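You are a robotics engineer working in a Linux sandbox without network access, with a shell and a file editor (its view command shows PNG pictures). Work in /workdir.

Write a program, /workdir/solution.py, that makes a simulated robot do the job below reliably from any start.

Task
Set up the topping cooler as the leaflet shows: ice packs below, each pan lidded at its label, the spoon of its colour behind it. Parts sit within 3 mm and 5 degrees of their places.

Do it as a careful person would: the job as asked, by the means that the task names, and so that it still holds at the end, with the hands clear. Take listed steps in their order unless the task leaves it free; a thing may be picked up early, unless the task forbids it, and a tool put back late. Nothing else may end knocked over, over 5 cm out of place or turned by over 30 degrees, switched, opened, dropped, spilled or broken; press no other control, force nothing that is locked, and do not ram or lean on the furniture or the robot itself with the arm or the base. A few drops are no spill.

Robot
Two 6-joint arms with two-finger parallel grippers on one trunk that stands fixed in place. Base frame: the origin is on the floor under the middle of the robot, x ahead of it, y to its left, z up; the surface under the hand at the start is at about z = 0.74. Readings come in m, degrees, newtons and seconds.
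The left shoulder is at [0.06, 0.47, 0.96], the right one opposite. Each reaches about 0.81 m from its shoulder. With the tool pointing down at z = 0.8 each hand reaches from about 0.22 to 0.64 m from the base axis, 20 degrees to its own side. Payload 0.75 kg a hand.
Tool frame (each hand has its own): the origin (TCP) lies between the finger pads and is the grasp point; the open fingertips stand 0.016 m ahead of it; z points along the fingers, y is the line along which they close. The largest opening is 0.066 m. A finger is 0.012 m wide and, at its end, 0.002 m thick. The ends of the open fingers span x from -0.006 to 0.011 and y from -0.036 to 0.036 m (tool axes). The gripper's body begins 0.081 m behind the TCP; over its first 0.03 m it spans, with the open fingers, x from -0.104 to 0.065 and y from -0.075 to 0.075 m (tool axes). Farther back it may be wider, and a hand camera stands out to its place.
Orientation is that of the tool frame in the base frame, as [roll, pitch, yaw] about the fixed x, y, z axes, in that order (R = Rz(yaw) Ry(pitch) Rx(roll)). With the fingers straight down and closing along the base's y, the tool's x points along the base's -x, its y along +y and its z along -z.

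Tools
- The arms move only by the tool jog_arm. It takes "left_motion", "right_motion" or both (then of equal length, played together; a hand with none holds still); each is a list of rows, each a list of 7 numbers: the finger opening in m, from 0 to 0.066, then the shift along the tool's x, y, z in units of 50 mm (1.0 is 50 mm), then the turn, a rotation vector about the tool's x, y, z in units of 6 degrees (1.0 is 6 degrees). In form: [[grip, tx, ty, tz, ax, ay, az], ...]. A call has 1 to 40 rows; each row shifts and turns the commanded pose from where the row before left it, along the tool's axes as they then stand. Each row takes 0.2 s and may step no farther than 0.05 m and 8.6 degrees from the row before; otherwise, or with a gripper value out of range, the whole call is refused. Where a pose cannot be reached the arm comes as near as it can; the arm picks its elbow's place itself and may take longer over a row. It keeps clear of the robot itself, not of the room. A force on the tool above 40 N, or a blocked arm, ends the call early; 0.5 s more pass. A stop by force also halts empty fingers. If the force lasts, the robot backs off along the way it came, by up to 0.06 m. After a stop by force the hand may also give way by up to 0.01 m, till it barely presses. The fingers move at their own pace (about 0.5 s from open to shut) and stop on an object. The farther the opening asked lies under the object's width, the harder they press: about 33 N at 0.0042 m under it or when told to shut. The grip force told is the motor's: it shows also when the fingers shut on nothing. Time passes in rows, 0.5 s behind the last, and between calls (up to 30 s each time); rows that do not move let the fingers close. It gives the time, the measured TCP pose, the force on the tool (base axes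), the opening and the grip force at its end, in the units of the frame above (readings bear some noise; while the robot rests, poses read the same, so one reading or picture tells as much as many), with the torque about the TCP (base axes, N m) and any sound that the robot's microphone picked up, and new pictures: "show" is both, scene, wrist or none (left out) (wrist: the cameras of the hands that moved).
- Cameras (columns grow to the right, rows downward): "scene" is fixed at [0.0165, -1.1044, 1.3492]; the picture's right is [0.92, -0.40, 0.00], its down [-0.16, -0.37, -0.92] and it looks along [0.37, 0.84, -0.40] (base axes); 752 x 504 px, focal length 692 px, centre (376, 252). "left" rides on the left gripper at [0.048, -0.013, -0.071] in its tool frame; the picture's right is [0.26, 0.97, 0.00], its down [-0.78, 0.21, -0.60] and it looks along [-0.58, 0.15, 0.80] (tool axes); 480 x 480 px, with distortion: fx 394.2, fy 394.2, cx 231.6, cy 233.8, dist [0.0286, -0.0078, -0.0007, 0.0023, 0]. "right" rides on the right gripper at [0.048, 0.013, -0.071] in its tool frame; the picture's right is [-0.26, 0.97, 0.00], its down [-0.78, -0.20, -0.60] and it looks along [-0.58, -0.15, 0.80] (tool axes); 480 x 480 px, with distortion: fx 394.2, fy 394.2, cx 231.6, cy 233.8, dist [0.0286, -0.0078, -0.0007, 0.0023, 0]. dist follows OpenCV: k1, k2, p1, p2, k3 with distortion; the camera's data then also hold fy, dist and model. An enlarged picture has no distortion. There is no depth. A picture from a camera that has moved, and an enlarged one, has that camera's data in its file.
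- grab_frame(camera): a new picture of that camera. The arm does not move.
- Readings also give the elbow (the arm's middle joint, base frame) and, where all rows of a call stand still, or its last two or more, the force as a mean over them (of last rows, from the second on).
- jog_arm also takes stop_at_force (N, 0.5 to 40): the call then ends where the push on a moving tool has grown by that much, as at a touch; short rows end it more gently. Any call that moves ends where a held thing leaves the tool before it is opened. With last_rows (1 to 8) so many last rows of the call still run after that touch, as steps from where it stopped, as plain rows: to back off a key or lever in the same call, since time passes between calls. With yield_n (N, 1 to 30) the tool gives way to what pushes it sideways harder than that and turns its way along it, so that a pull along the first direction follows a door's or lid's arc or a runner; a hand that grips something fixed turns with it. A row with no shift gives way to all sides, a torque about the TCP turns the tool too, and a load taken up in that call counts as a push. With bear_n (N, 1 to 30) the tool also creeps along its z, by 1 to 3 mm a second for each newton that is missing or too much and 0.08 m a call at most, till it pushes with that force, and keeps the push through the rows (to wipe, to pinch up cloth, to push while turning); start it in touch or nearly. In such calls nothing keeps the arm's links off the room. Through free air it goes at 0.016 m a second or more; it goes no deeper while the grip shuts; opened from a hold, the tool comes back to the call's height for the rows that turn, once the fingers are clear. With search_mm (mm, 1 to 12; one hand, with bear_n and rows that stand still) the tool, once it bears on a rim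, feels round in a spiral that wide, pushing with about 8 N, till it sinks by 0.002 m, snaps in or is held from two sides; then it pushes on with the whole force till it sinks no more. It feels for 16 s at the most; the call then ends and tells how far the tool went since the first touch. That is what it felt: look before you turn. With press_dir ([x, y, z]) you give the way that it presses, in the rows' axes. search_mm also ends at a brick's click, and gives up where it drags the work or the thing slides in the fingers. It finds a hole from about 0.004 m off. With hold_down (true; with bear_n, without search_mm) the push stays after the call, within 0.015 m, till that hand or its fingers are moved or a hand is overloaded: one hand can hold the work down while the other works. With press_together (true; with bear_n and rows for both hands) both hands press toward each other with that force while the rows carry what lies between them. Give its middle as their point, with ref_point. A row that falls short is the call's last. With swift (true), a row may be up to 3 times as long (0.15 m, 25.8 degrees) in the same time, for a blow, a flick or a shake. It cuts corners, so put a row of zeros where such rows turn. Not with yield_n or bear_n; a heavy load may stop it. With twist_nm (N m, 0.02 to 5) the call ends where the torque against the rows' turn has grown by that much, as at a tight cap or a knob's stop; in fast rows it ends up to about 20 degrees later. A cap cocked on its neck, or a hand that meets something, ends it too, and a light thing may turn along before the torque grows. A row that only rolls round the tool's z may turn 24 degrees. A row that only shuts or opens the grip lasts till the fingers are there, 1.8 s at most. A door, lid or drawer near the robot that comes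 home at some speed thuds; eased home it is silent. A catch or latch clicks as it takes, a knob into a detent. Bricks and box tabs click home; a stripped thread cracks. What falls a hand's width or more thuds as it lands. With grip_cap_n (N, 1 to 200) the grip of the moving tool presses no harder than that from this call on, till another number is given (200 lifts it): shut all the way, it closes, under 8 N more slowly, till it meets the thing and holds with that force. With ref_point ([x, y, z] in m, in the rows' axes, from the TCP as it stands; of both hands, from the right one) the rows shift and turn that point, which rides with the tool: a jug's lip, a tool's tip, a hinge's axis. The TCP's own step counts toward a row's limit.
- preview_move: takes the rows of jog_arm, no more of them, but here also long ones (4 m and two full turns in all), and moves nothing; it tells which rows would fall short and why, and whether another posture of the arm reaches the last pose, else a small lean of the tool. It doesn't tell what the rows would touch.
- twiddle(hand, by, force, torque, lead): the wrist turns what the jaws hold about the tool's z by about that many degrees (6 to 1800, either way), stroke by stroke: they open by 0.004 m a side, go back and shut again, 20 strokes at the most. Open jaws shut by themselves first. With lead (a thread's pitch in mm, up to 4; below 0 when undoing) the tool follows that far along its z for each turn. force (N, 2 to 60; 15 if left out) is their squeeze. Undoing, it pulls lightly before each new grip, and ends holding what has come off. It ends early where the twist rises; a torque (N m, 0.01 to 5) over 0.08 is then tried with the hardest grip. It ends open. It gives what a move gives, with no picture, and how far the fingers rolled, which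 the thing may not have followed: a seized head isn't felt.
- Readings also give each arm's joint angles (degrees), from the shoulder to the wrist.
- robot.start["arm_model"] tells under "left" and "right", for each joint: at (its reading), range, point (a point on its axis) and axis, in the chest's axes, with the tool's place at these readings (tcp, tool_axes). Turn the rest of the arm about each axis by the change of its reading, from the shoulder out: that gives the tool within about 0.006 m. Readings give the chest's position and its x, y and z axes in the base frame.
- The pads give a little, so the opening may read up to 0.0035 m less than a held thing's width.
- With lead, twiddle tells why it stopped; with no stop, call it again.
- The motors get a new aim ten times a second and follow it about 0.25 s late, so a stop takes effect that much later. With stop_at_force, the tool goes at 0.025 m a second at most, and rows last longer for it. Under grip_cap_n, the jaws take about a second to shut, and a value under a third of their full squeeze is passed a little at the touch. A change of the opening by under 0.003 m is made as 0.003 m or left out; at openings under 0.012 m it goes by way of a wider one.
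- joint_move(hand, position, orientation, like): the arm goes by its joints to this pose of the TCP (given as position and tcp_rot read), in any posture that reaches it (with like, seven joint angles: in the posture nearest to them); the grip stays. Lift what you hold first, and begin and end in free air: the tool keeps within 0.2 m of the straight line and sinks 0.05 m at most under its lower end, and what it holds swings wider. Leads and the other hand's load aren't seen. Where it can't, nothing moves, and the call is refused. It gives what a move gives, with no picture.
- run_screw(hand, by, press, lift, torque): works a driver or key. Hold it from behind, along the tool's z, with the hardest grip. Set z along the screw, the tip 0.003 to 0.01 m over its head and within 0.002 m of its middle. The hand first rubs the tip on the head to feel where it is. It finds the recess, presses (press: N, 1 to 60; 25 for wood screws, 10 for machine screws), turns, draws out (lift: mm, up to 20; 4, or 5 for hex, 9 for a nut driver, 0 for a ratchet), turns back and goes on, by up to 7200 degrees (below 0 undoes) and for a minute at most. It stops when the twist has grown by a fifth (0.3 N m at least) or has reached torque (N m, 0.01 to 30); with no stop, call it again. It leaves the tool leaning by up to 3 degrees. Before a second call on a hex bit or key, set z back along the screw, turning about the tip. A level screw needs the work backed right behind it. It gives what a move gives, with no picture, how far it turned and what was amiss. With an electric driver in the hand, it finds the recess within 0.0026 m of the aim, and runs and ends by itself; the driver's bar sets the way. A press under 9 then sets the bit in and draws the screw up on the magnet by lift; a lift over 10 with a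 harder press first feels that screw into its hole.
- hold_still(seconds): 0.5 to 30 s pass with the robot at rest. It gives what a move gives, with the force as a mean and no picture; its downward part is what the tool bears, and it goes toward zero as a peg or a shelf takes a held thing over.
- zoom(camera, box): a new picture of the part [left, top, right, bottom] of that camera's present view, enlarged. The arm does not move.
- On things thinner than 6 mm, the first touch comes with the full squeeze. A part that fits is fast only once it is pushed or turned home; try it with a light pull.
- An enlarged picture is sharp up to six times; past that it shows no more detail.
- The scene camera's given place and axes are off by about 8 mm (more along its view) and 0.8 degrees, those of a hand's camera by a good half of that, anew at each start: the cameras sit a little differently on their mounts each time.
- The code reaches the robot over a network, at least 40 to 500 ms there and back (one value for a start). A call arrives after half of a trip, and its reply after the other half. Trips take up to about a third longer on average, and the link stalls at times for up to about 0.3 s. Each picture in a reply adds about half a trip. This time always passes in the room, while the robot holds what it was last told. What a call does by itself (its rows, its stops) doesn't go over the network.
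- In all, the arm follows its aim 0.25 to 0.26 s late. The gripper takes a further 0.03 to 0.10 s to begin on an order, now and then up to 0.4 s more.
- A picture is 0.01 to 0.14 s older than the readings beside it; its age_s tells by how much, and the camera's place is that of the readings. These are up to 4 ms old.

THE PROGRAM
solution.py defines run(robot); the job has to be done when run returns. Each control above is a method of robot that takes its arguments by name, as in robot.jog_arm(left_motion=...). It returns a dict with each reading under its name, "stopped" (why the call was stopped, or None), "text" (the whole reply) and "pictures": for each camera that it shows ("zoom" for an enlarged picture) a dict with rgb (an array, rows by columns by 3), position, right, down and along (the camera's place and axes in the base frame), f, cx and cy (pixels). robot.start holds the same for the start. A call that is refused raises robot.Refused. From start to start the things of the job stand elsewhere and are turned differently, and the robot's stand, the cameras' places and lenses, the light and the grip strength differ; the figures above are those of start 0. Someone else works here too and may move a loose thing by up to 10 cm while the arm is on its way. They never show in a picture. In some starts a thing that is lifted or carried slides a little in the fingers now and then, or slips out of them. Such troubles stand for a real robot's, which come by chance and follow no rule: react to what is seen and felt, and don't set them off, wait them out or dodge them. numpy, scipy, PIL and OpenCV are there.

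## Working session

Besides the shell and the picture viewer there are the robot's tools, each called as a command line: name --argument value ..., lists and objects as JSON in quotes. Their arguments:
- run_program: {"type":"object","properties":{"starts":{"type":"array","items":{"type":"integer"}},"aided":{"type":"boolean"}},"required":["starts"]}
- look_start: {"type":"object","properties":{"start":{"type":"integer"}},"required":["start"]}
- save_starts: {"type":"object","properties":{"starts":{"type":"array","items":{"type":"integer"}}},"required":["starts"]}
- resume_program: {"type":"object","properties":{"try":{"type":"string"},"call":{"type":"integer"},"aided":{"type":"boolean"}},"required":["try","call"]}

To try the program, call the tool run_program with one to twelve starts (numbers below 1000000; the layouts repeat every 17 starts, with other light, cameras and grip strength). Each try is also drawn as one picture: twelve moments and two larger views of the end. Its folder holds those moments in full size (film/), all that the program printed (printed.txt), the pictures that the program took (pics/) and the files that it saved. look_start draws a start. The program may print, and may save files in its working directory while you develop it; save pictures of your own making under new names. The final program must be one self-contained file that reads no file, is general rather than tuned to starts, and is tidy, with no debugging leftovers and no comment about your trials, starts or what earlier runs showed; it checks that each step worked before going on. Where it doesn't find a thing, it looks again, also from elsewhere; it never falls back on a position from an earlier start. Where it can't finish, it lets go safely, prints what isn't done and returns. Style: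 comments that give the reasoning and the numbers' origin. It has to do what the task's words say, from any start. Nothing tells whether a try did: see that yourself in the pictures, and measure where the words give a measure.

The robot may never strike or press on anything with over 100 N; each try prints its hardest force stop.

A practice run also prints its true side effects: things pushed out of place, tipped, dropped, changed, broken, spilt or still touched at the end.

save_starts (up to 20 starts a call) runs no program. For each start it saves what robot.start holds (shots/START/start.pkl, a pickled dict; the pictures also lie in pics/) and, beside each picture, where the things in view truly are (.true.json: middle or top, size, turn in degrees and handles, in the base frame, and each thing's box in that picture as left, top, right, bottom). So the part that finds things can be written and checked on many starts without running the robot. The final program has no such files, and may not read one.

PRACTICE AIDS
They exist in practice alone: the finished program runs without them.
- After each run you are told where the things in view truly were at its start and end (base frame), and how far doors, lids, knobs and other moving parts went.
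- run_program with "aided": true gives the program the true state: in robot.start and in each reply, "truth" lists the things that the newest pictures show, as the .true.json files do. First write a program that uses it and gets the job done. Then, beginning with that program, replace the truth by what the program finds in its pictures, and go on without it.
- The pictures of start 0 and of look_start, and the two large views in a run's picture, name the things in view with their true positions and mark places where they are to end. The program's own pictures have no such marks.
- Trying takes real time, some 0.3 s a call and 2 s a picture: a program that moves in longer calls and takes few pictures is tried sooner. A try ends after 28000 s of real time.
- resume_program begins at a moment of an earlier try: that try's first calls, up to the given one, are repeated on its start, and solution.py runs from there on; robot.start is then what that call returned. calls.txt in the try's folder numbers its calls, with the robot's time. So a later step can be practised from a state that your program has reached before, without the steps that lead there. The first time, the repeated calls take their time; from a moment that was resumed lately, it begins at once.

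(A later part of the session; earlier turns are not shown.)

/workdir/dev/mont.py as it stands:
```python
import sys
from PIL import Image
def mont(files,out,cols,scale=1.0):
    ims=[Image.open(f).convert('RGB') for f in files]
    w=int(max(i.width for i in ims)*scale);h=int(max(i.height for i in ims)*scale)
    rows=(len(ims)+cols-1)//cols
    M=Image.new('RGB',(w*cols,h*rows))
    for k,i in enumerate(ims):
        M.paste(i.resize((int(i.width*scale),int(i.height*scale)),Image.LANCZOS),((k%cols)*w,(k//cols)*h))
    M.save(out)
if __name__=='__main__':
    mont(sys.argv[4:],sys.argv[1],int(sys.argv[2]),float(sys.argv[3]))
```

View /workdir/dev/m1.png

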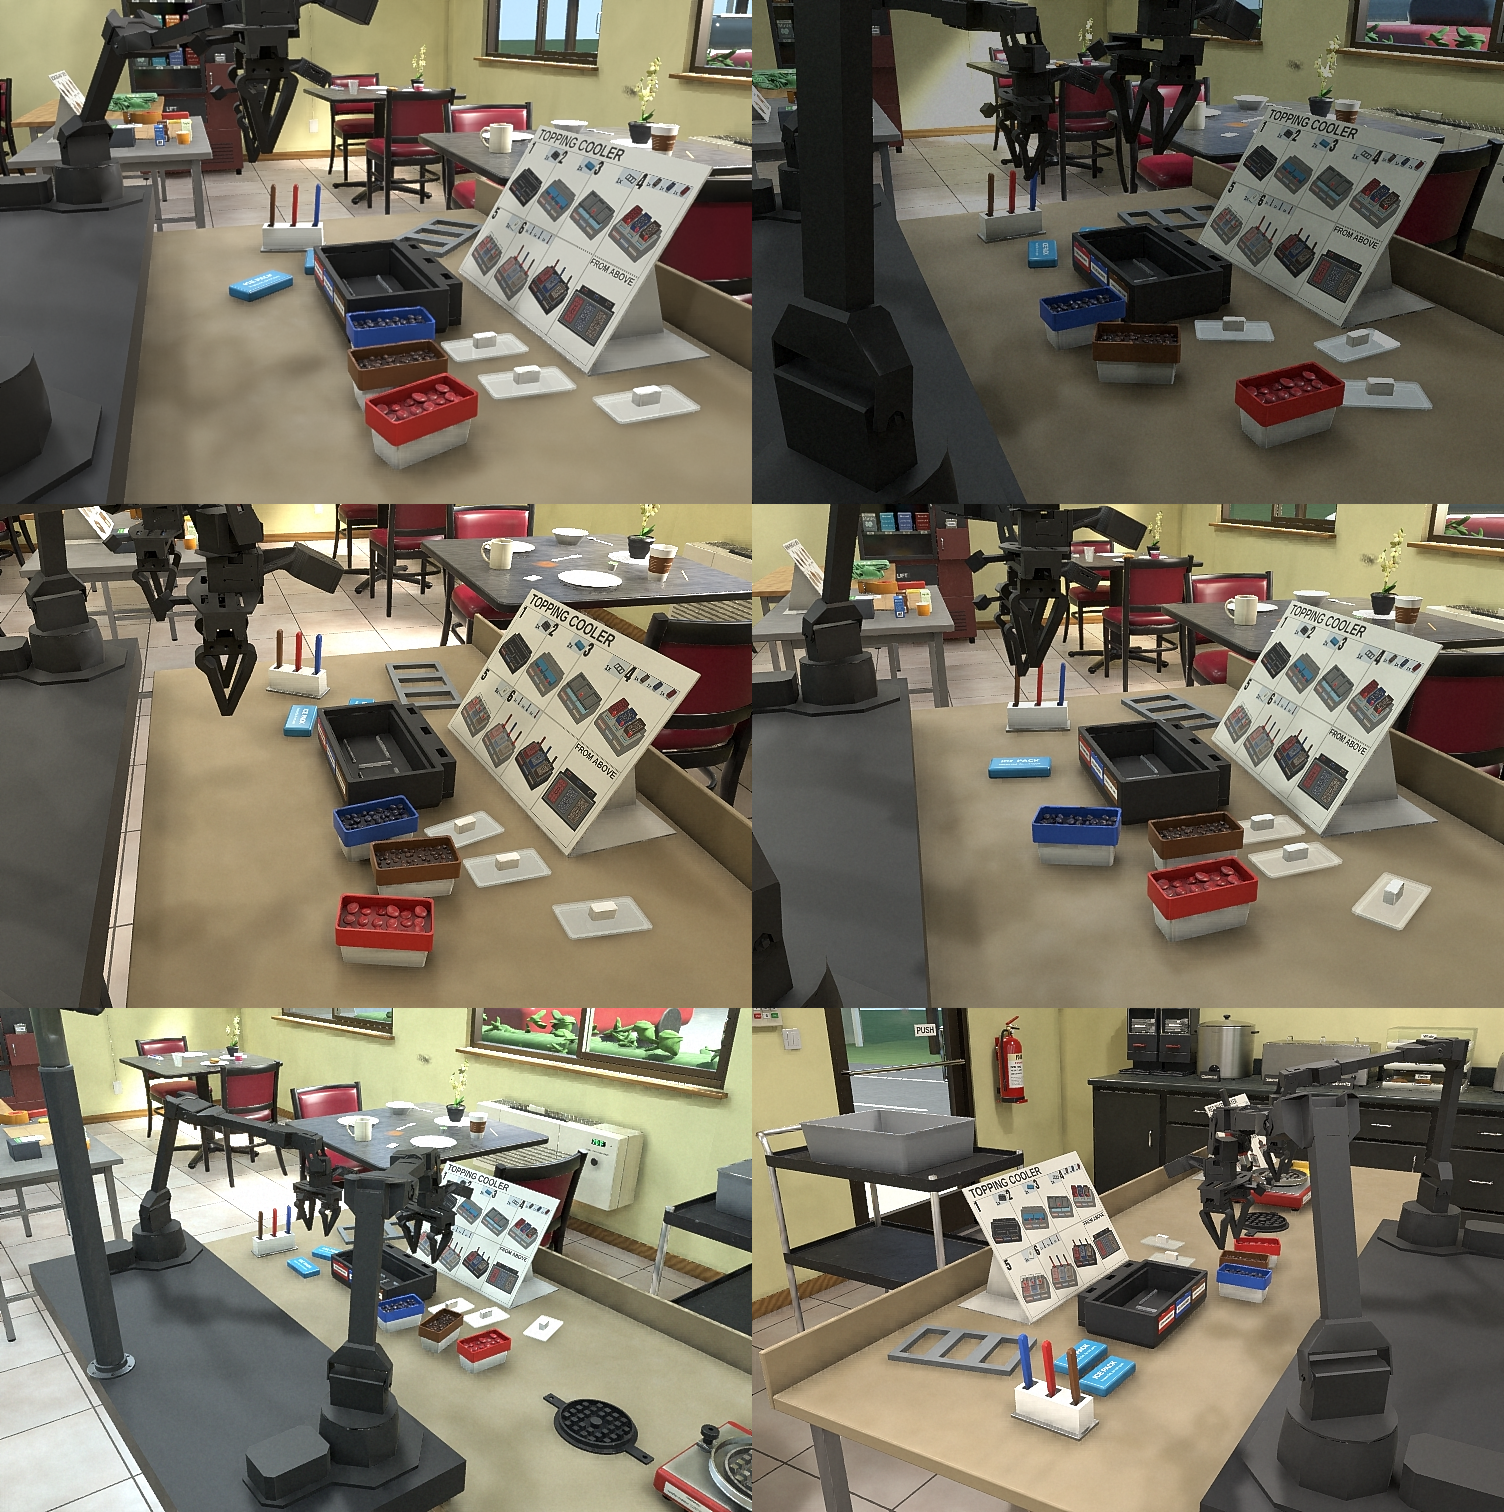

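View /workdir/dev/m2.png

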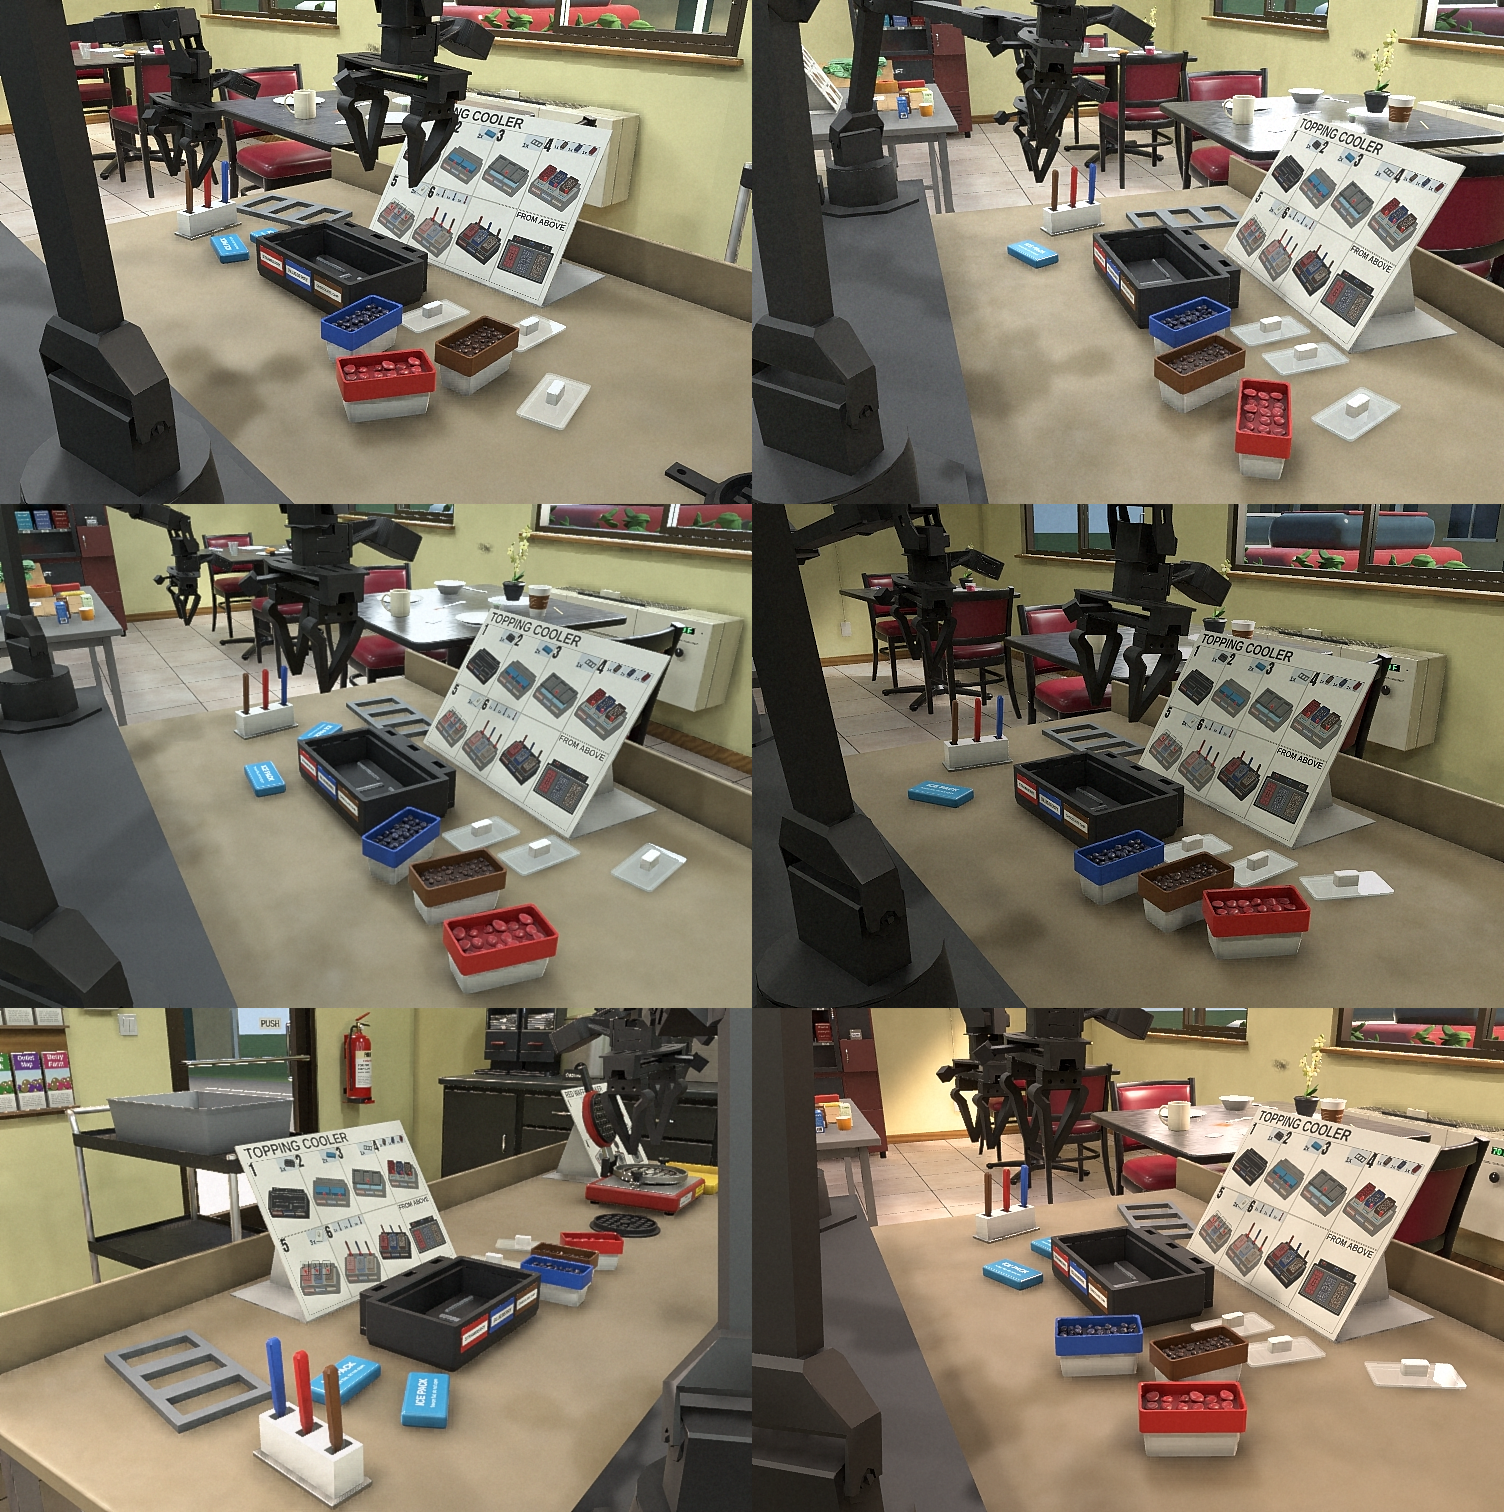

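View /workdir/dev/m3.png

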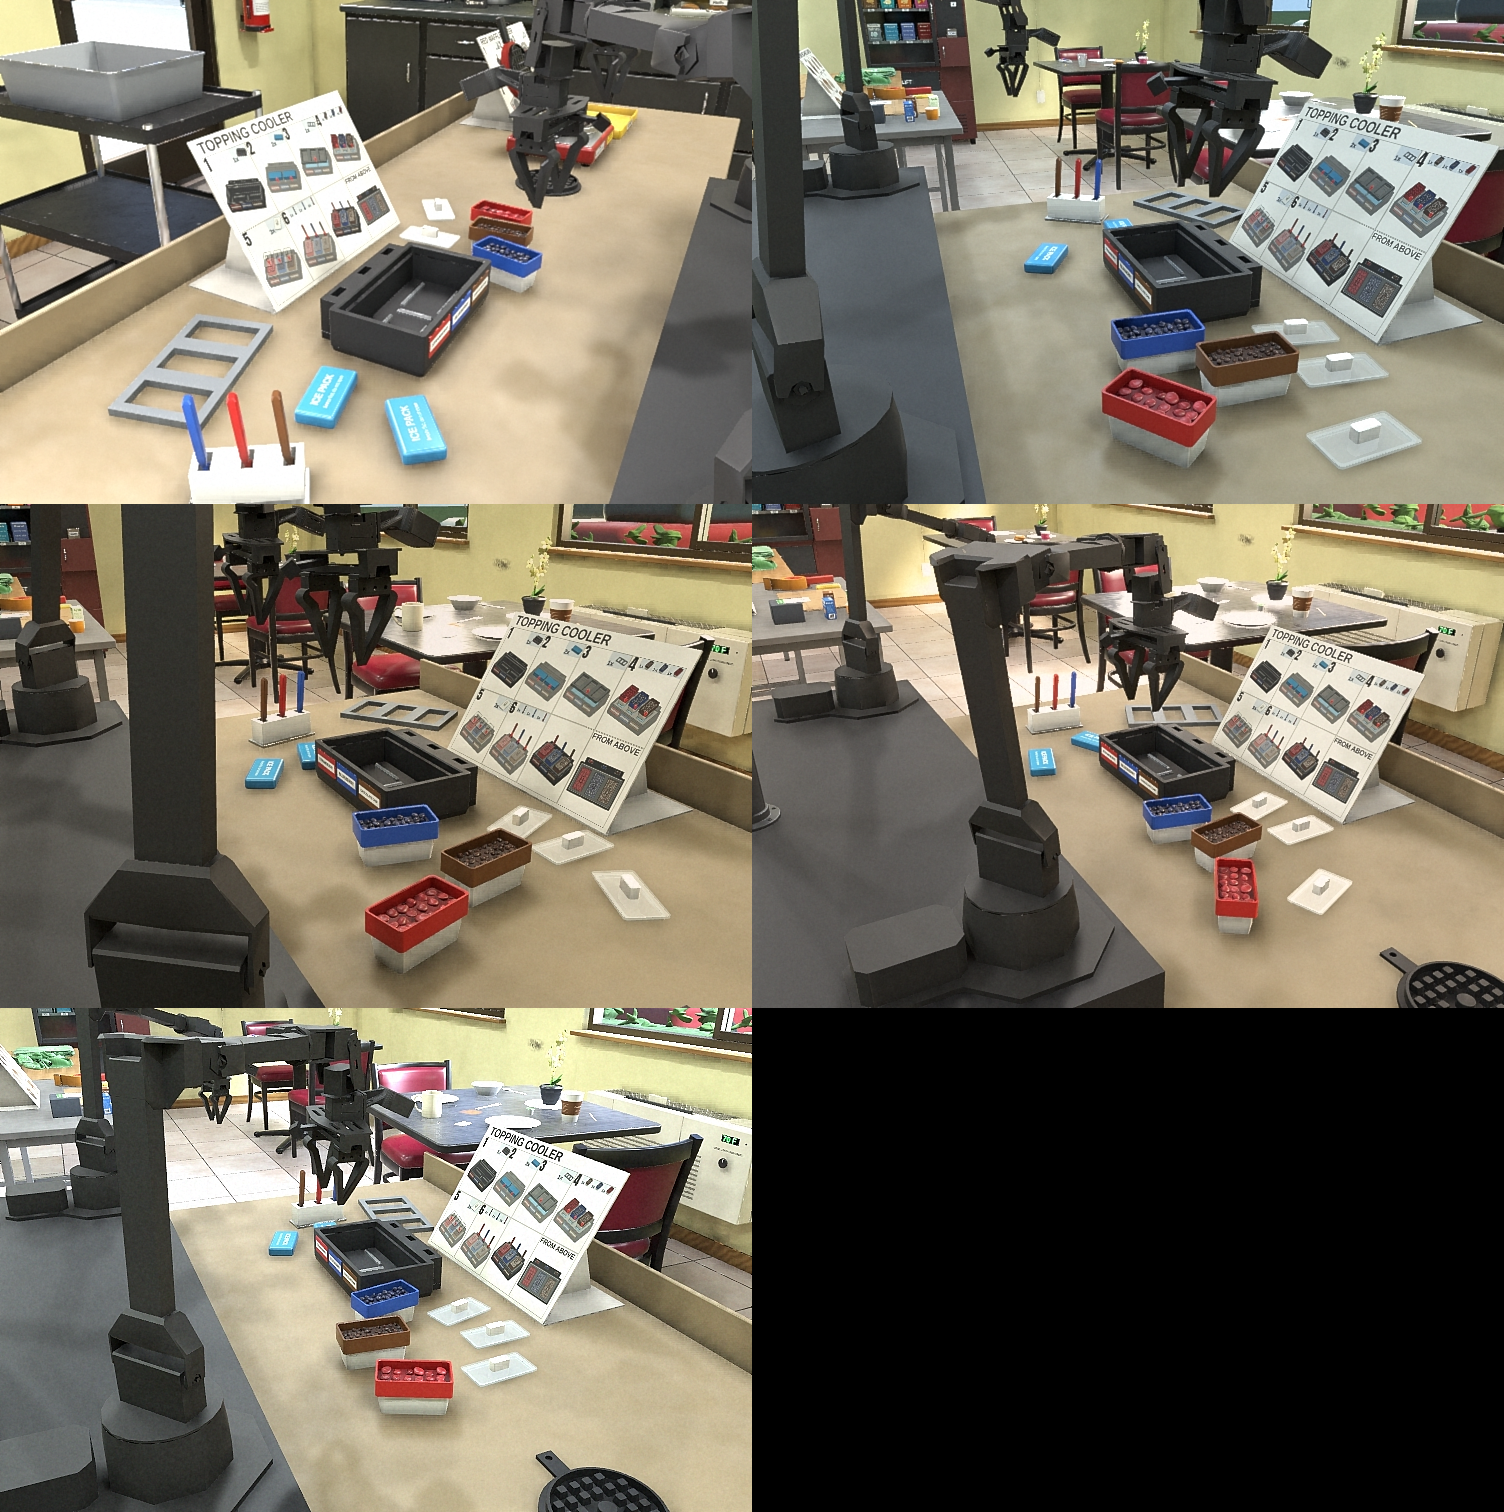

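```bash
cd /workdir; python3 - <<'E'
import json,pickle
for s in range(17):
    st=pickle.load(open(f'shots/{s}/start.pkl','rb'))
    print('---',s, st['left_position'],st['right_position'], st['arm_model']['left']['point'][1])
    seen={}
    for c in ['scene','left','right']:
        for t in json.load(open(f'shots/{s}/pics/000_{c}.true.json'))['things']:
            seen[(t['name'],tuple(t['centre']))]=t
    ab={'ice pack':'ice','pan frame':'FR','spoon drying stand':'ST','topping cooler':'CO','topping lid':'lid','blueberry pan':'B','chocolate chip pan':'C','strawberry pan':'S'}
    print('  '+' '.join(f"{ab[t['name']]}({t['centre'][0]:.2f},{t['centre'][1]:.2f},{t['yaw']:.0f})" for k,t in sorted(seen.items()) if t['name'] in ab), [ (t['name']) for t in seen.values() if t['name'] not in ab and 'spoon' not in t['name']])
E
```

```text
--- 0 [0.3574, 0.6741, 0.9651] [0.3548, -0.2216, 1.0402] [0.06, 0.47, 0.0]
  B(0.48,-0.11,-81) C(0.41,-0.22,-97) ice(0.41,0.29,-115) ice(0.52,0.30,-101) FR(0.73,0.37,-99) ST(0.54,0.42,-86) S(0.41,-0.36,-116) CO(0.54,0.07,-90) lid(0.58,-0.34,-87) lid(0.62,-0.14,-77) lid(0.63,-0.24,-89) []
--- 1 [0.3513, 0.0293, 0.9982] [0.3328, -0.3534, 1.0735] [0.06, 0.47, 0.0]
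  B(0.50,-0.21,-92) C(0.48,-0.32,-89) ice(0.36,0.10,37) ice(0.48,0.20,-103) FR(0.76,0.31,44) ST(0.45,0.33,-104) S(0.47,-0.42,-73) CO(0.54,-0.03,-90) lid(0.63,-0.23,-88) lid(0.64,-0.34,-92) lid(0.75,-0.42,-89) []
--- 2 [0.3432, 0.0819, 0.9719] [0.3811, -0.2458, 1.0671] [0.06, 0.47, 0.0]
  B(0.38,-0.05,-88) C(0.41,-0.18,-117) ice(0.42,0.28,-107) ice(0.54,0.32,-119) FR(0.77,0.39,-6) ST(0.41,0.44,-86) S(0.51,-0.35,-89) CO(0.54,0.07,-90) lid(0.58,-0.13,-116) lid(0.65,-0.35,-118) lid(0.72,-0.24,-88) []
--- 3 [0.2805, 0.0721, 1.0594] [0.3432, -0.2379, 1.0596] [0.06, 0.47, 0.0]
  B(0.53,-0.13,-84) C(0.56,-0.23,-96) ice(0.48,0.28,-107) ice(0.61,0.28,-109) FR(0.78,0.40,83) S(0.49,-0.33,-109) CO(0.59,0.07,-90) lid(0.67,-0.13,-77) lid(0.69,-0.23,-90) lid(0.76,-0.34,-95) []
--- 4 [0.3392, 0.0971, 0.9718] [0.3134, -0.1642, 1.0448] [0.06, 0.47, 0.0]
  B(0.38,-0.07,-112) C(0.51,-0.14,-92) ice(0.35,0.24,-14) ice(0.54,0.34,-68) FR(0.72,0.48,98) ST(0.42,0.48,-103) S(0.47,-0.26,-87) CO(0.54,0.12,-90) lid(0.64,-0.18,-87) lid(0.64,-0.09,-90) lid(0.70,-0.29,-56) []
--- 5 [0.337, 0.1038, 0.972] [0.3942, -0.2221, 1.0096] [0.06, 0.47, 0.0]
  B(0.45,-0.07,-99) C(0.48,-0.19,-73) ice(0.42,0.34,-91) ice(0.53,0.37,-67) FR(0.75,0.44,160) S(0.50,-0.31,-94) CO(0.54,0.12,-90) lid(0.60,-0.09,-92) lid(0.64,-0.17,-96) lid(0.72,-0.29,-72) []
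--- 6 [0.3387, 0.0996, 0.9719] [0.3665, -0.3059, 0.9998] [0.06, 0.47, 0.0]
  B(0.40,-0.18,-88) C(0.43,-0.27,-79) ice(0.48,0.28,-92) ice(0.55,0.25,-90) FR(0.77,0.32,-166) ST(0.49,0.43,-92) S(0.43,-0.38,-67) CO(0.54,0.02,-90) lid(0.59,-0.18,-104) lid(0.62,-0.29,-87) lid(0.70,-0.40,-95) []
--- 7 [0.3518, 0.0161, 0.9699] [0.3932, -0.3802, 1.053] [0.06, 0.47, 0.0]
  B(0.48,-0.22,-80) C(0.55,-0.37,-84) ice(0.52,0.23,73) ice(0.61,0.20,-90) FR(0.74,0.35,-75) S(0.41,-0.35,-117) CO(0.59,-0.03,-90) lid(0.58,-0.47,-73) lid(0.62,-0.21,-93) lid(0.69,-0.34,-89) []
--- 8 [0.3399, 0.0961, 0.9714] [0.3047, -0.1808, 1.0846] [0.06, 0.47, 0.0]
  B(0.51,-0.14,-71) C(0.47,-0.25,-71) ice(0.36,0.29,-68) ice(0.53,0.28,-75) FR(0.72,0.40,-3) ST(0.47,0.44,-76) S(0.49,-0.38,-30) CO(0.54,0.07,-90) lid(0.63,-0.36,-69) lid(0.64,-0.13,-86) lid(0.65,-0.22,-89) []
--- 9 [0.3846, 0.6272, 0.961] [0.324, -0.2646, 1.0692] [0.06, 0.47, 0.0]
  B(0.47,-0.18,-67) C(0.49,-0.30,-98) ice(0.39,0.15,-96) ice(0.56,0.29,-143) FR(0.75,0.33,-94) ST(0.48,0.40,-83) S(0.46,-0.41,-103) lid(0.62,-0.18,91) lid(0.65,-0.27,-90) lid(0.77,-0.36,-77) []
--- 10 [0.2886, 0.0084, 1.0343] [0.3559, -0.3652, 1.0363] [0.06, 0.47, 0.0]
  B(0.44,-0.24,-86) C(0.47,-0.34,-90) ice(0.36,0.19,-58) ice(0.56,0.19,-82) FR(0.75,0.33,-92) S(0.49,-0.44,62) CO(0.54,-0.03,-90) lid(0.59,-0.22,-94) lid(0.62,-0.31,-89) lid(0.69,-0.42,-115) []
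--- 11 [0.2868, 0.0374, 1.0584] [0.3411, -0.2423, 1.0854] [0.06, 0.47, 0.0]
  B(0.47,-0.20,-86) C(0.49,-0.28,-86) ice(0.44,0.24,-60) ice(0.55,0.27,-84) FR(0.73,0.38,-12) S(0.48,-0.40,-55) CO(0.54,0.02,-90) lid(0.61,-0.19,-85) lid(0.63,-0.28,-83) lid(0.64,-0.42,112) []
--- 12 [0.3284, 0.1312, 1.0152] [0.3196, -0.1511, 1.0587] [0.06, 0.47, 0.0]
  B(0.40,-0.08,-111) C(0.49,-0.18,-90) ice(0.39,0.26,-68) ice(0.50,0.35,-76) FR(0.76,0.45,76) S(0.42,-0.28,-115) CO(0.54,0.12,-90) lid(0.62,-0.07,88) lid(0.63,-0.16,-100) lid(0.75,-0.28,-120) []
--- 13 [0.3307, 0.1253, 1.0233] [0.3428, -0.2397, 1.0732] [0.06, 0.47, 0.0]
  B(0.45,-0.14,-105) C(0.49,-0.23,-90) ice(0.42,0.30,-50) ice(0.55,0.30,-77) FR(0.74,0.33,105) S(0.52,-0.31,-96) CO(0.54,0.07,-90) lid(0.63,-0.14,-76) lid(0.64,-0.23,-90) lid(0.69,-0.37,-147) []
--- 14 [0.3946, 0.6079, 0.9967] [0.431, -0.3412, 1.0227] [0.06, 0.47, 0.0]
  B(0.42,-0.24,-93) C(0.50,-0.33,-93) ice(0.36,0.15,-120) ice(0.54,0.24,-95) FR(0.74,0.35,115) ST(0.48,0.38,-124) S(0.37,-0.38,-143) CO(0.54,-0.03,-90) lid(0.57,-0.46,-87) lid(0.63,-0.34,-97) lid(0.63,-0.24,-101) []
--- 15 [0.3217, 0.1483, 1.0647] [0.3145, -0.1618, 1.0648] [0.06, 0.47, 0.0]
  B(0.44,-0.07,-103) C(0.49,-0.20,-81) ice(0.37,0.29,-120) ice(0.48,0.33,-107) FR(0.77,0.50,-54) S(0.35,-0.27,105) CO(0.54,0.12,-90) lid(0.64,-0.31,156) lid(0.65,-0.08,-67) lid(0.66,-0.18,-90) []
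--- 16 [0.3967, 0.5993, 0.9603] [0.3192, -0.307, 1.0467] [0.06, 0.47, 0.0]
  B(0.44,-0.23,-103) C(0.47,-0.33,-84) ice(0.35,0.16,-109) ice(0.50,0.20,-65) FR(0.76,0.27,155) ST(0.46,0.35,-96) S(0.39,-0.46,145) lid(0.54,-0.48,-70) lid(0.63,-0.22,-76) lid(0.64,-0.33,-90) []
```

```bash
cd /workdir; cat > solution.py <<'E'
import numpy as np, pickle
from PIL import Image
def run(robot):
    print(robot.start.keys())
    print(robot.start.get('truth'))
    r=robot.zoom(camera='scene',box=[225,110,465,330])
    print(r['text'])
    r=robot.zoom(camera='scene',box=[235,140,355,240])
    r=robot.zoom(camera='scene',box=[325,120,445,220])
    r=robot.zoom(camera='scene',box=[260,210,380,310])
    r=robot.zoom(camera='scene',box=[340,190,460,290])
    r=robot.zoom(camera='scene',box=[350,240,550,380])
    r=robot.zoom(camera='scene',box=[90,310,290,440])
    r=robot.zoom(camera='scene',box=[230,320,410,504])
    print({k:v for k,v in r['pictures']['zoom'].items() if k!='rgb'}, r['pictures']['zoom']['rgb'].shape)
    print(r)
E
```

```text
(no output)
```

run_program --starts '[11]' --aided true

```text
start 11: the program ran to its end; ended at 1 s after 8 calls; force stops 0; side effects: none; picture: runs/002_start11/film.png
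truly, at the start (base frame, m): ice pack middle [0.439, 0.238, 0.75], turned -60.0 degrees; ice pack middle [0.551, 0.265, 0.75], turned -84.0 degrees; pan frame middle [0.734, 0.376, 0.746], turned -12.0 degrees; strawberry pan middle [0.484, -0.396, 0.77], turned -55.0 degrees; topping lid middle [0.611, -0.191, 0.753], turned -85.0 degrees; red topping spoon middle [0.467, 0.421, 0.81], turned -97.0 degrees; blueberry pan middle [0.468, -0.198, 0.77], turned -86.0 degrees; topping lid middle [0.628, -0.276, 0.753], turned -83.0 degrees; blue topping spoon middle [0.512, 0.416, 0.81], turned -97.0 degrees; chocolate chip pan middle [0.489, -0.281, 0.77], turned -86.0 degrees; topping lid middle [0.638, -0.42, 0.753], turned 112.0 degrees; brown topping spoon middle [0.423, 0.426, 0.81], turned -97.0 degrees; topping cooler middle [0.544, 0.02, 0.776], turned -90.0 degrees
truly, at the end (base frame, m): ice pack middle [0.439, 0.238, 0.75], turned -60.0 degrees; ice pack middle [0.551, 0.265, 0.75], turned -84.0 degrees; pan frame middle [0.734, 0.376, 0.746], turned -12.0 degrees; strawberry pan middle [0.484, -0.396, 0.77], turned -55.0 degrees; topping lid middle [0.611, -0.191, 0.753], turned -85.0 degrees; red topping spoon middle [0.467, 0.421, 0.81], turned -97.0 degrees; blueberry pan middle [0.468, -0.198, 0.77], turned -86.0 degrees; topping lid middle [0.628, -0.276, 0.753], turned -83.0 degrees; blue topping spoon middle [0.512, 0.416, 0.81], turned -97.0 degrees; chocolate chip pan middle [0.489, -0.281, 0.77], turned -86.0 degrees; topping lid middle [0.638, -0.42, 0.753], turned 112.0 degrees; brown topping spoon middle [0.423, 0.426, 0.81], turned -97.0 degrees; topping cooler middle [0.544, 0.02, 0.776], turned -90.0 degrees
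: 0, 'foot_top_z': [0.74, 0.766]}, {'name': 'red topping spoon', 'centre': [0.467, 0.421, 0.81], 'size': [0.026, 0.01, 0.13], 'yaw': -97.0, 'tilt': 5, 'foot_top_z': [0.745, 0.875]}, {'name': 'blueberry pan', 'centre': [0.468, -0.198, 0.77], 'size': [0.058, 0.11, 0.06], 'yaw': -86.0, 'tilt': 0, 'foot_top_z': [0.74, 0.8]}, {'name': 'topping lid', 'centre': [0.628, -0.276, 0.753], 'size': [0.058, 0.11, 0.026], 'yaw': -83.0, 'tilt': 0, 'foot_top_z': [0.74, 0.766]}, {'name': 'blue topping spoon', 'centre': [0.512, 0.416, 0.81], 'size': [0.026, 0.01, 0.13], 'yaw': -97.0, 'tilt': 5, 'foot_top_z': [0.745, 0.875]}, {'name': 'chocolate chip pan', 'centre': [0.489, -0.281, 0.77], 'size': [0.058, 0.11, 0.06], 'yaw': -86.0, 'tilt': 0, 'foot_top_z': [0.74, 0.8]}, {'name': 'topping lid', 'centre': [0.638, -0.42, 0.753], 'size': [0.058, 0.11, 0.026], 'yaw': 112.0, 'tilt': 0, 'foot_top_z': [0.74, 0.766]}, {'name': 'brown topping spoon', 'centre': [0.423, 0.426, 0.81], 'size': [0.026, 0.01, 0.13], 'yaw': -97.0, 'tilt': 5, 'foot_top_z': [0.745, 0.875]}, {'name': 'topping cooler', 'centre': [0.544, 0.02, 0.776], 'size': [0.262, 0.18, 0.072], 'yaw': -90.0, 'tilt': 0, 'foot_top_z': [0.74, 0.812]}], 'pictures': {'zoom': {'position': array([0.025 , 0.8742, 1.1971]), 'right': array([-0.7794, -0.6265,  0.    ]), 'down': array([-0.2025,  0.2519, -0.9463]), 'along': array([ 0.5929, -0.7376, -0.3232]), 'f': 1896.5, 'cx': 529.4, 'cy': -186.3, 'age_s': 0.052, 'rgb': array([[[134, 116,  91],
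        [132, 116,  91],
        [133, 116,  90],
        ...,
        [ 37,  35,  34],
        [ 36,  36,  35],
        [ 39,  37,  33]],

       [[133, 114,  89],
        [132, 116,  89],
        [132, 117,  90],
        ...,
        [ 34,  33,  30],
        [ 36,  34,  32],
        [ 39,  35,  33]],

       [[132, 117,  91],
        [133, 118,  91],
        [130, 116,  90],
        ...,
        [ 36,  34,  32],
        [ 39,  36,  34],
        [ 39,  36,  33]],

       ...,

       [[184, 165, 134],
        [182, 161, 132],
        [183, 163, 134],
        ...,
        [140, 123,  97],
        [140, 124,  98],
        [138, 123,  96]],

       [[186, 165, 136],
        [183, 162, 133],
        [184, 163, 134],
        ...,
        [137, 121,  96],
        [140, 123,  97],
        [139, 124,  96]],

       [[183, 163, 134],
        [184, 162, 134],
        [180, 159, 131],
        ...,
        [142, 124, 100],
        [141, 123,  99],
        [143, 126,  99]]], shape=(504, 752, 3), dtype=uint8)}}}
```

look_start --start 11

```text
time_s: 0.0
left_position: [0.2868, 0.0374, 1.0584]
left_tcp_rot: [178.8, -0.5, 179.8]
left_contact_force: [-1.1, 0.1, 0.7]
left_torque: [-0.01, 0.04, -0.03]
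left_gripper_width: 0.066
left_finger_force: 0.1
left_joint angles: [62.4, 29.8, 0.0, 47.2, -0.1, 104.4, 62.1]
left_elbow: [0.153, 0.292, 1.1913]
right_position: [0.3411, -0.2423, 1.0854]
right_tcp_rot: [-179.2, -0.9, -179.9]
right_contact_force: [-0.6, 0.1, 0.0]
right_torque: [0.01, -0.04, -0.03]
right_gripper_width: 0.066
right_finger_force: 0.0
right_joint angles: [39.0, 1.5, 0.0, 83.4, 0.0, 96.4, 38.9]
right_elbow: [0.1118, -0.4279, 1.258]
chest position: [-0.0, -0.0002, 0.9601]
chest axes: [[1.0, 0.0, 0.0], [0.0, 1.0, 0.0], [0.0, 0.0, 1.0]]
pictures: runs/003_start11/pics/000_scene.png, runs/003_start11/pics/000_right.png, runs/003_start11/pics/000_left.png
```

```bash
cd /workdir; ls -R runs/002_start11; cat runs/002_start11/calls.txt; head -c 1500 runs/002_start11/printed.txt; python3 dev/mont.py dev/m1.png 2 1 runs/002_start11/pics/00[2-5]*.png;  python3 dev/mont.py dev/m2.png 2 1 runs/002_start11/pics/00[1678]*.png
```

```text
runs/002_start11:
calls.txt
film
film.png
pics
printed.txt
solution.py

runs/002_start11/film:
00_0s.png
01_0s.png
02_0s.png
03_0s.png
04_0s.png
05_0s.png
06_1s.png
07_1s.png
08_1s.png
09_1s.png
10_1s.png
11_1s.png

runs/002_start11/pics:
000_left.json
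000_left.png
000_right.json
000_right.png
000_scene.json
000_scene.png
001_zoom.json
001_zoom.png
002_zoom.json
002_zoom.png
003_zoom.json
003_zoom.png
004_zoom.json
004_zoom.png
005_zoom.json
005_zoom.png
006_zoom.json
006_zoom.png
007_zoom.json
007_zoom.png
008_zoom.json
008_zoom.png
1 0.1 s zoom
2 0.2 s zoom
3 0.3 s zoom
4 0.4 s zoom
5 0.5 s zoom
6 0.6 s zoom
7 0.7 s zoom
8 0.8 s zoom
dict_keys(['stopped', 'text', 'time_s', 'left_position', 'left_tcp_rot', 'left_contact_force', 'left_torque', 'left_gripper_width', 'left_finger_force', 'left_joint angles', 'left_elbow', 'right_position', 'right_tcp_rot', 'right_contact_force', 'right_torque', 'right_gripper_width', 'right_finger_force', 'right_joint angles', 'right_elbow', 'chest position', 'chest axes', 'truth', 'pictures', 'arm_model'])
[{'name': 'ice pack', 'centre': [0.439, 0.238, 0.75], 'size': [0.105, 0.054, 0.02], 'yaw': -60.0, 'tilt': 0, 'foot_top_z': [0.74, 0.76]}, {'name': 'ice pack', 'centre': [0.551, 0.265, 0.75], 'size': [0.105, 0.054, 0.02], 'yaw': -84.0, 'tilt': 0, 'foot_top_z': [0.74, 0.76]}, {'name': 'pan frame', 'centre': [0.734, 0.376, 0.746], 'size': [0.24, 0.13, 0.012], 'yaw': -12.0, 'tilt': 0, 'foot_top_z': [0.74, 0.752]}, {'name': 'strawberry pan', 'centre': [0.484, -0.396, 0.77], 'size': [0.058, 0.11, 0.06], 'yaw': -55.0, 'tilt': 0, 'foot_top_z': [0.74, 0.8]}, {'name': 'topping lid', 'centre': [0.611, -0.191, 0.753], 'size': [0.058, 0.11, 0.026], 'yaw': -85.0, 'tilt': 0, 'foot_top_z': [0.74, 0.766]}, {'name': 'red topping spoon', 'centre': [0.467, 0.421, 0.81], 'size': [0.026, 0.01, 0.13], 'yaw': -97.0, 'tilt': 5, 'foot_top_z': [0.745, 0.875]}, {'name': 'blueberry pan', 'centre': [0.468, -0.198, 0.77], 'size': [0.058, 0.11, 0.06], 'yaw': -86.0, 'tilt': 0, 'foot_top_z': [0.74, 0.8]}, {'name': 'topping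 lid', 'centre': [0.628, -0.276, 0.753], 'size': [0.058, 0.11, 0.026], 'yaw': -83.0, 
```

View /workdir/dev/m1.png

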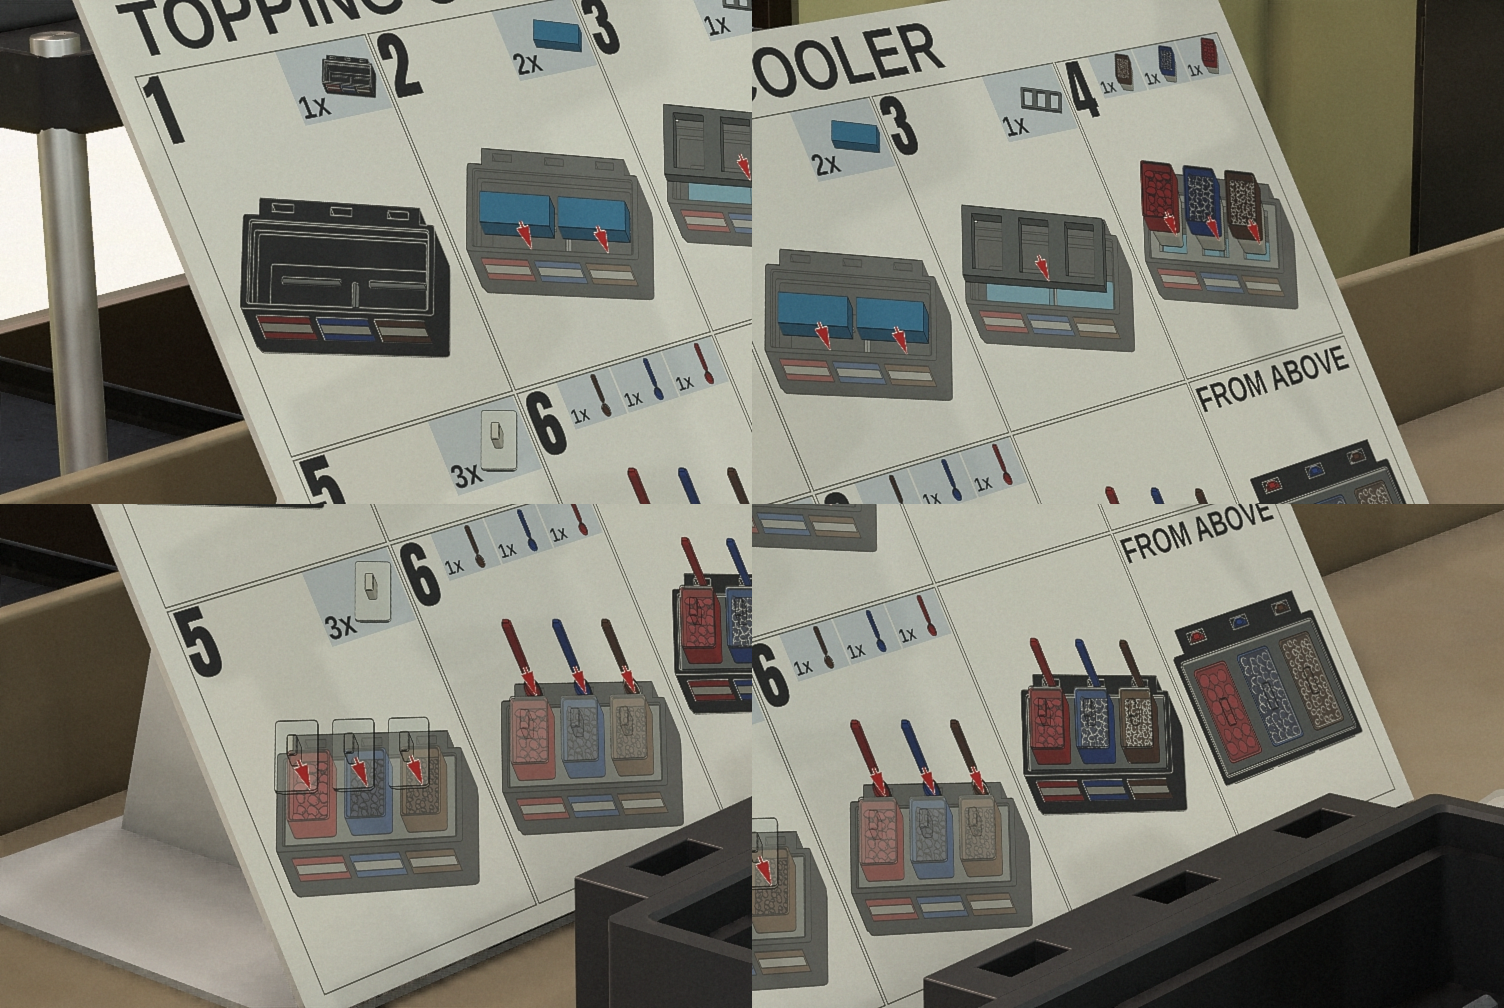

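View /workdir/dev/m2.png

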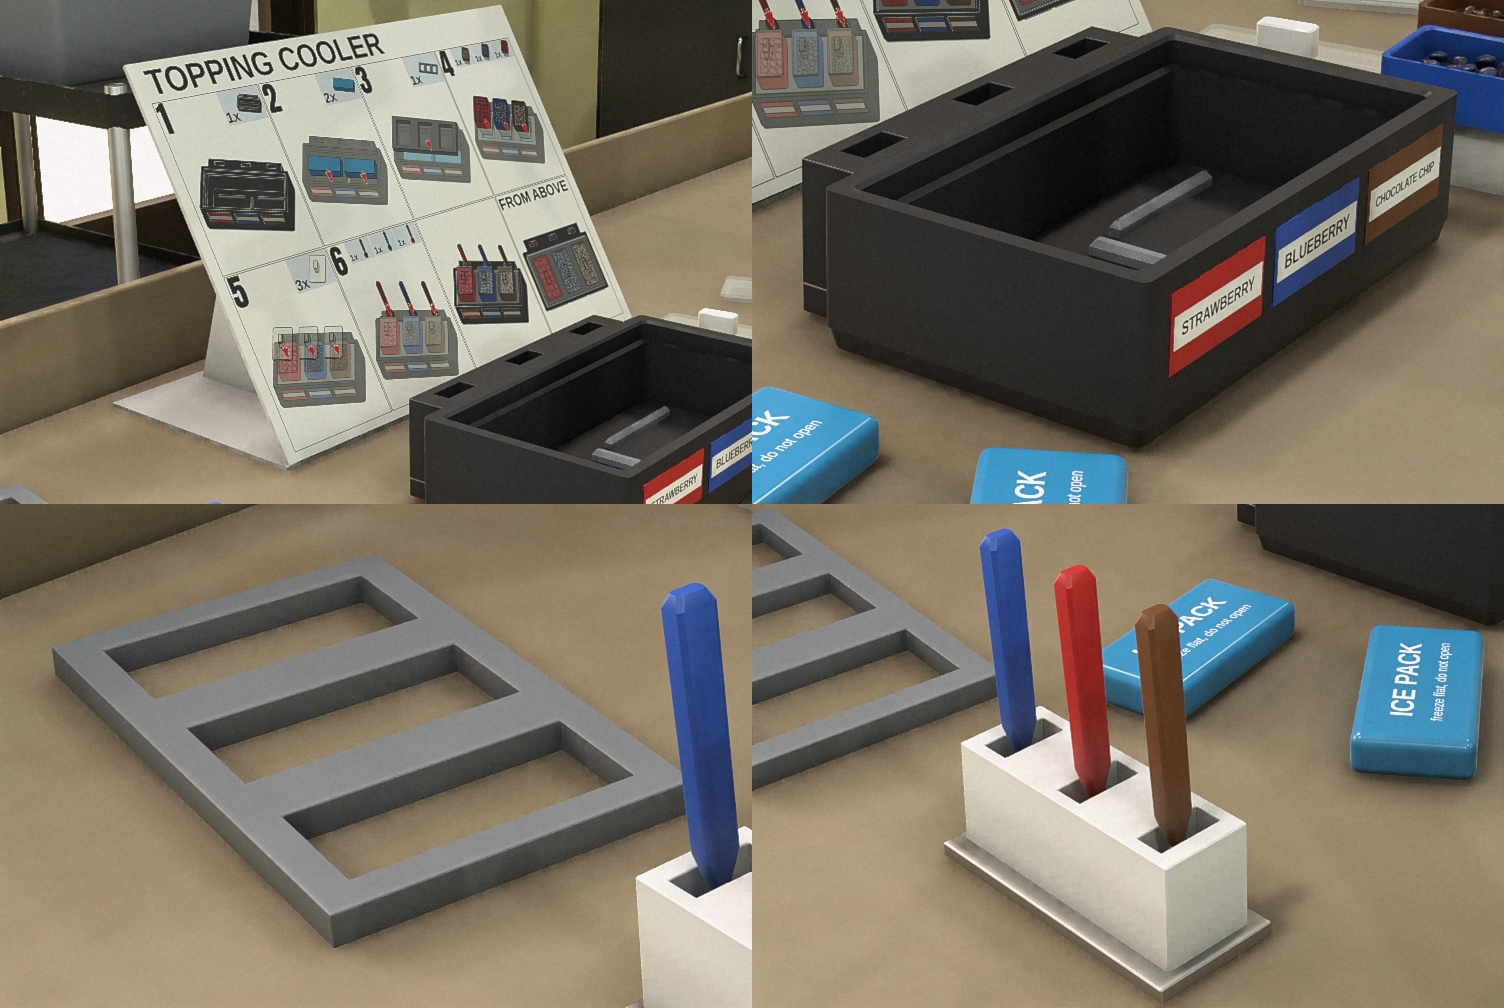

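View /workdir/runs/003_start11/pics/000_scene.png

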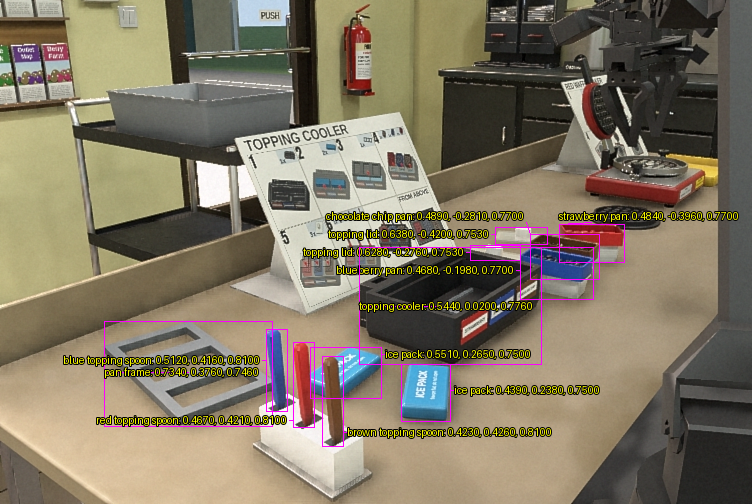

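```bash
cd /workdir; python3 dev/mont.py dev/m1.png 4 0.8 shots/{1,2,3,4,5,6}/pics/000_{left,right}.png; ls runs/003_start11/ runs/003_start11/pics
```

```text
runs/003_start11/:
pics

runs/003_start11/pics:
000_left.json
000_left.png
000_right.json
000_right.png
000_scene.json
000_scene.png
```

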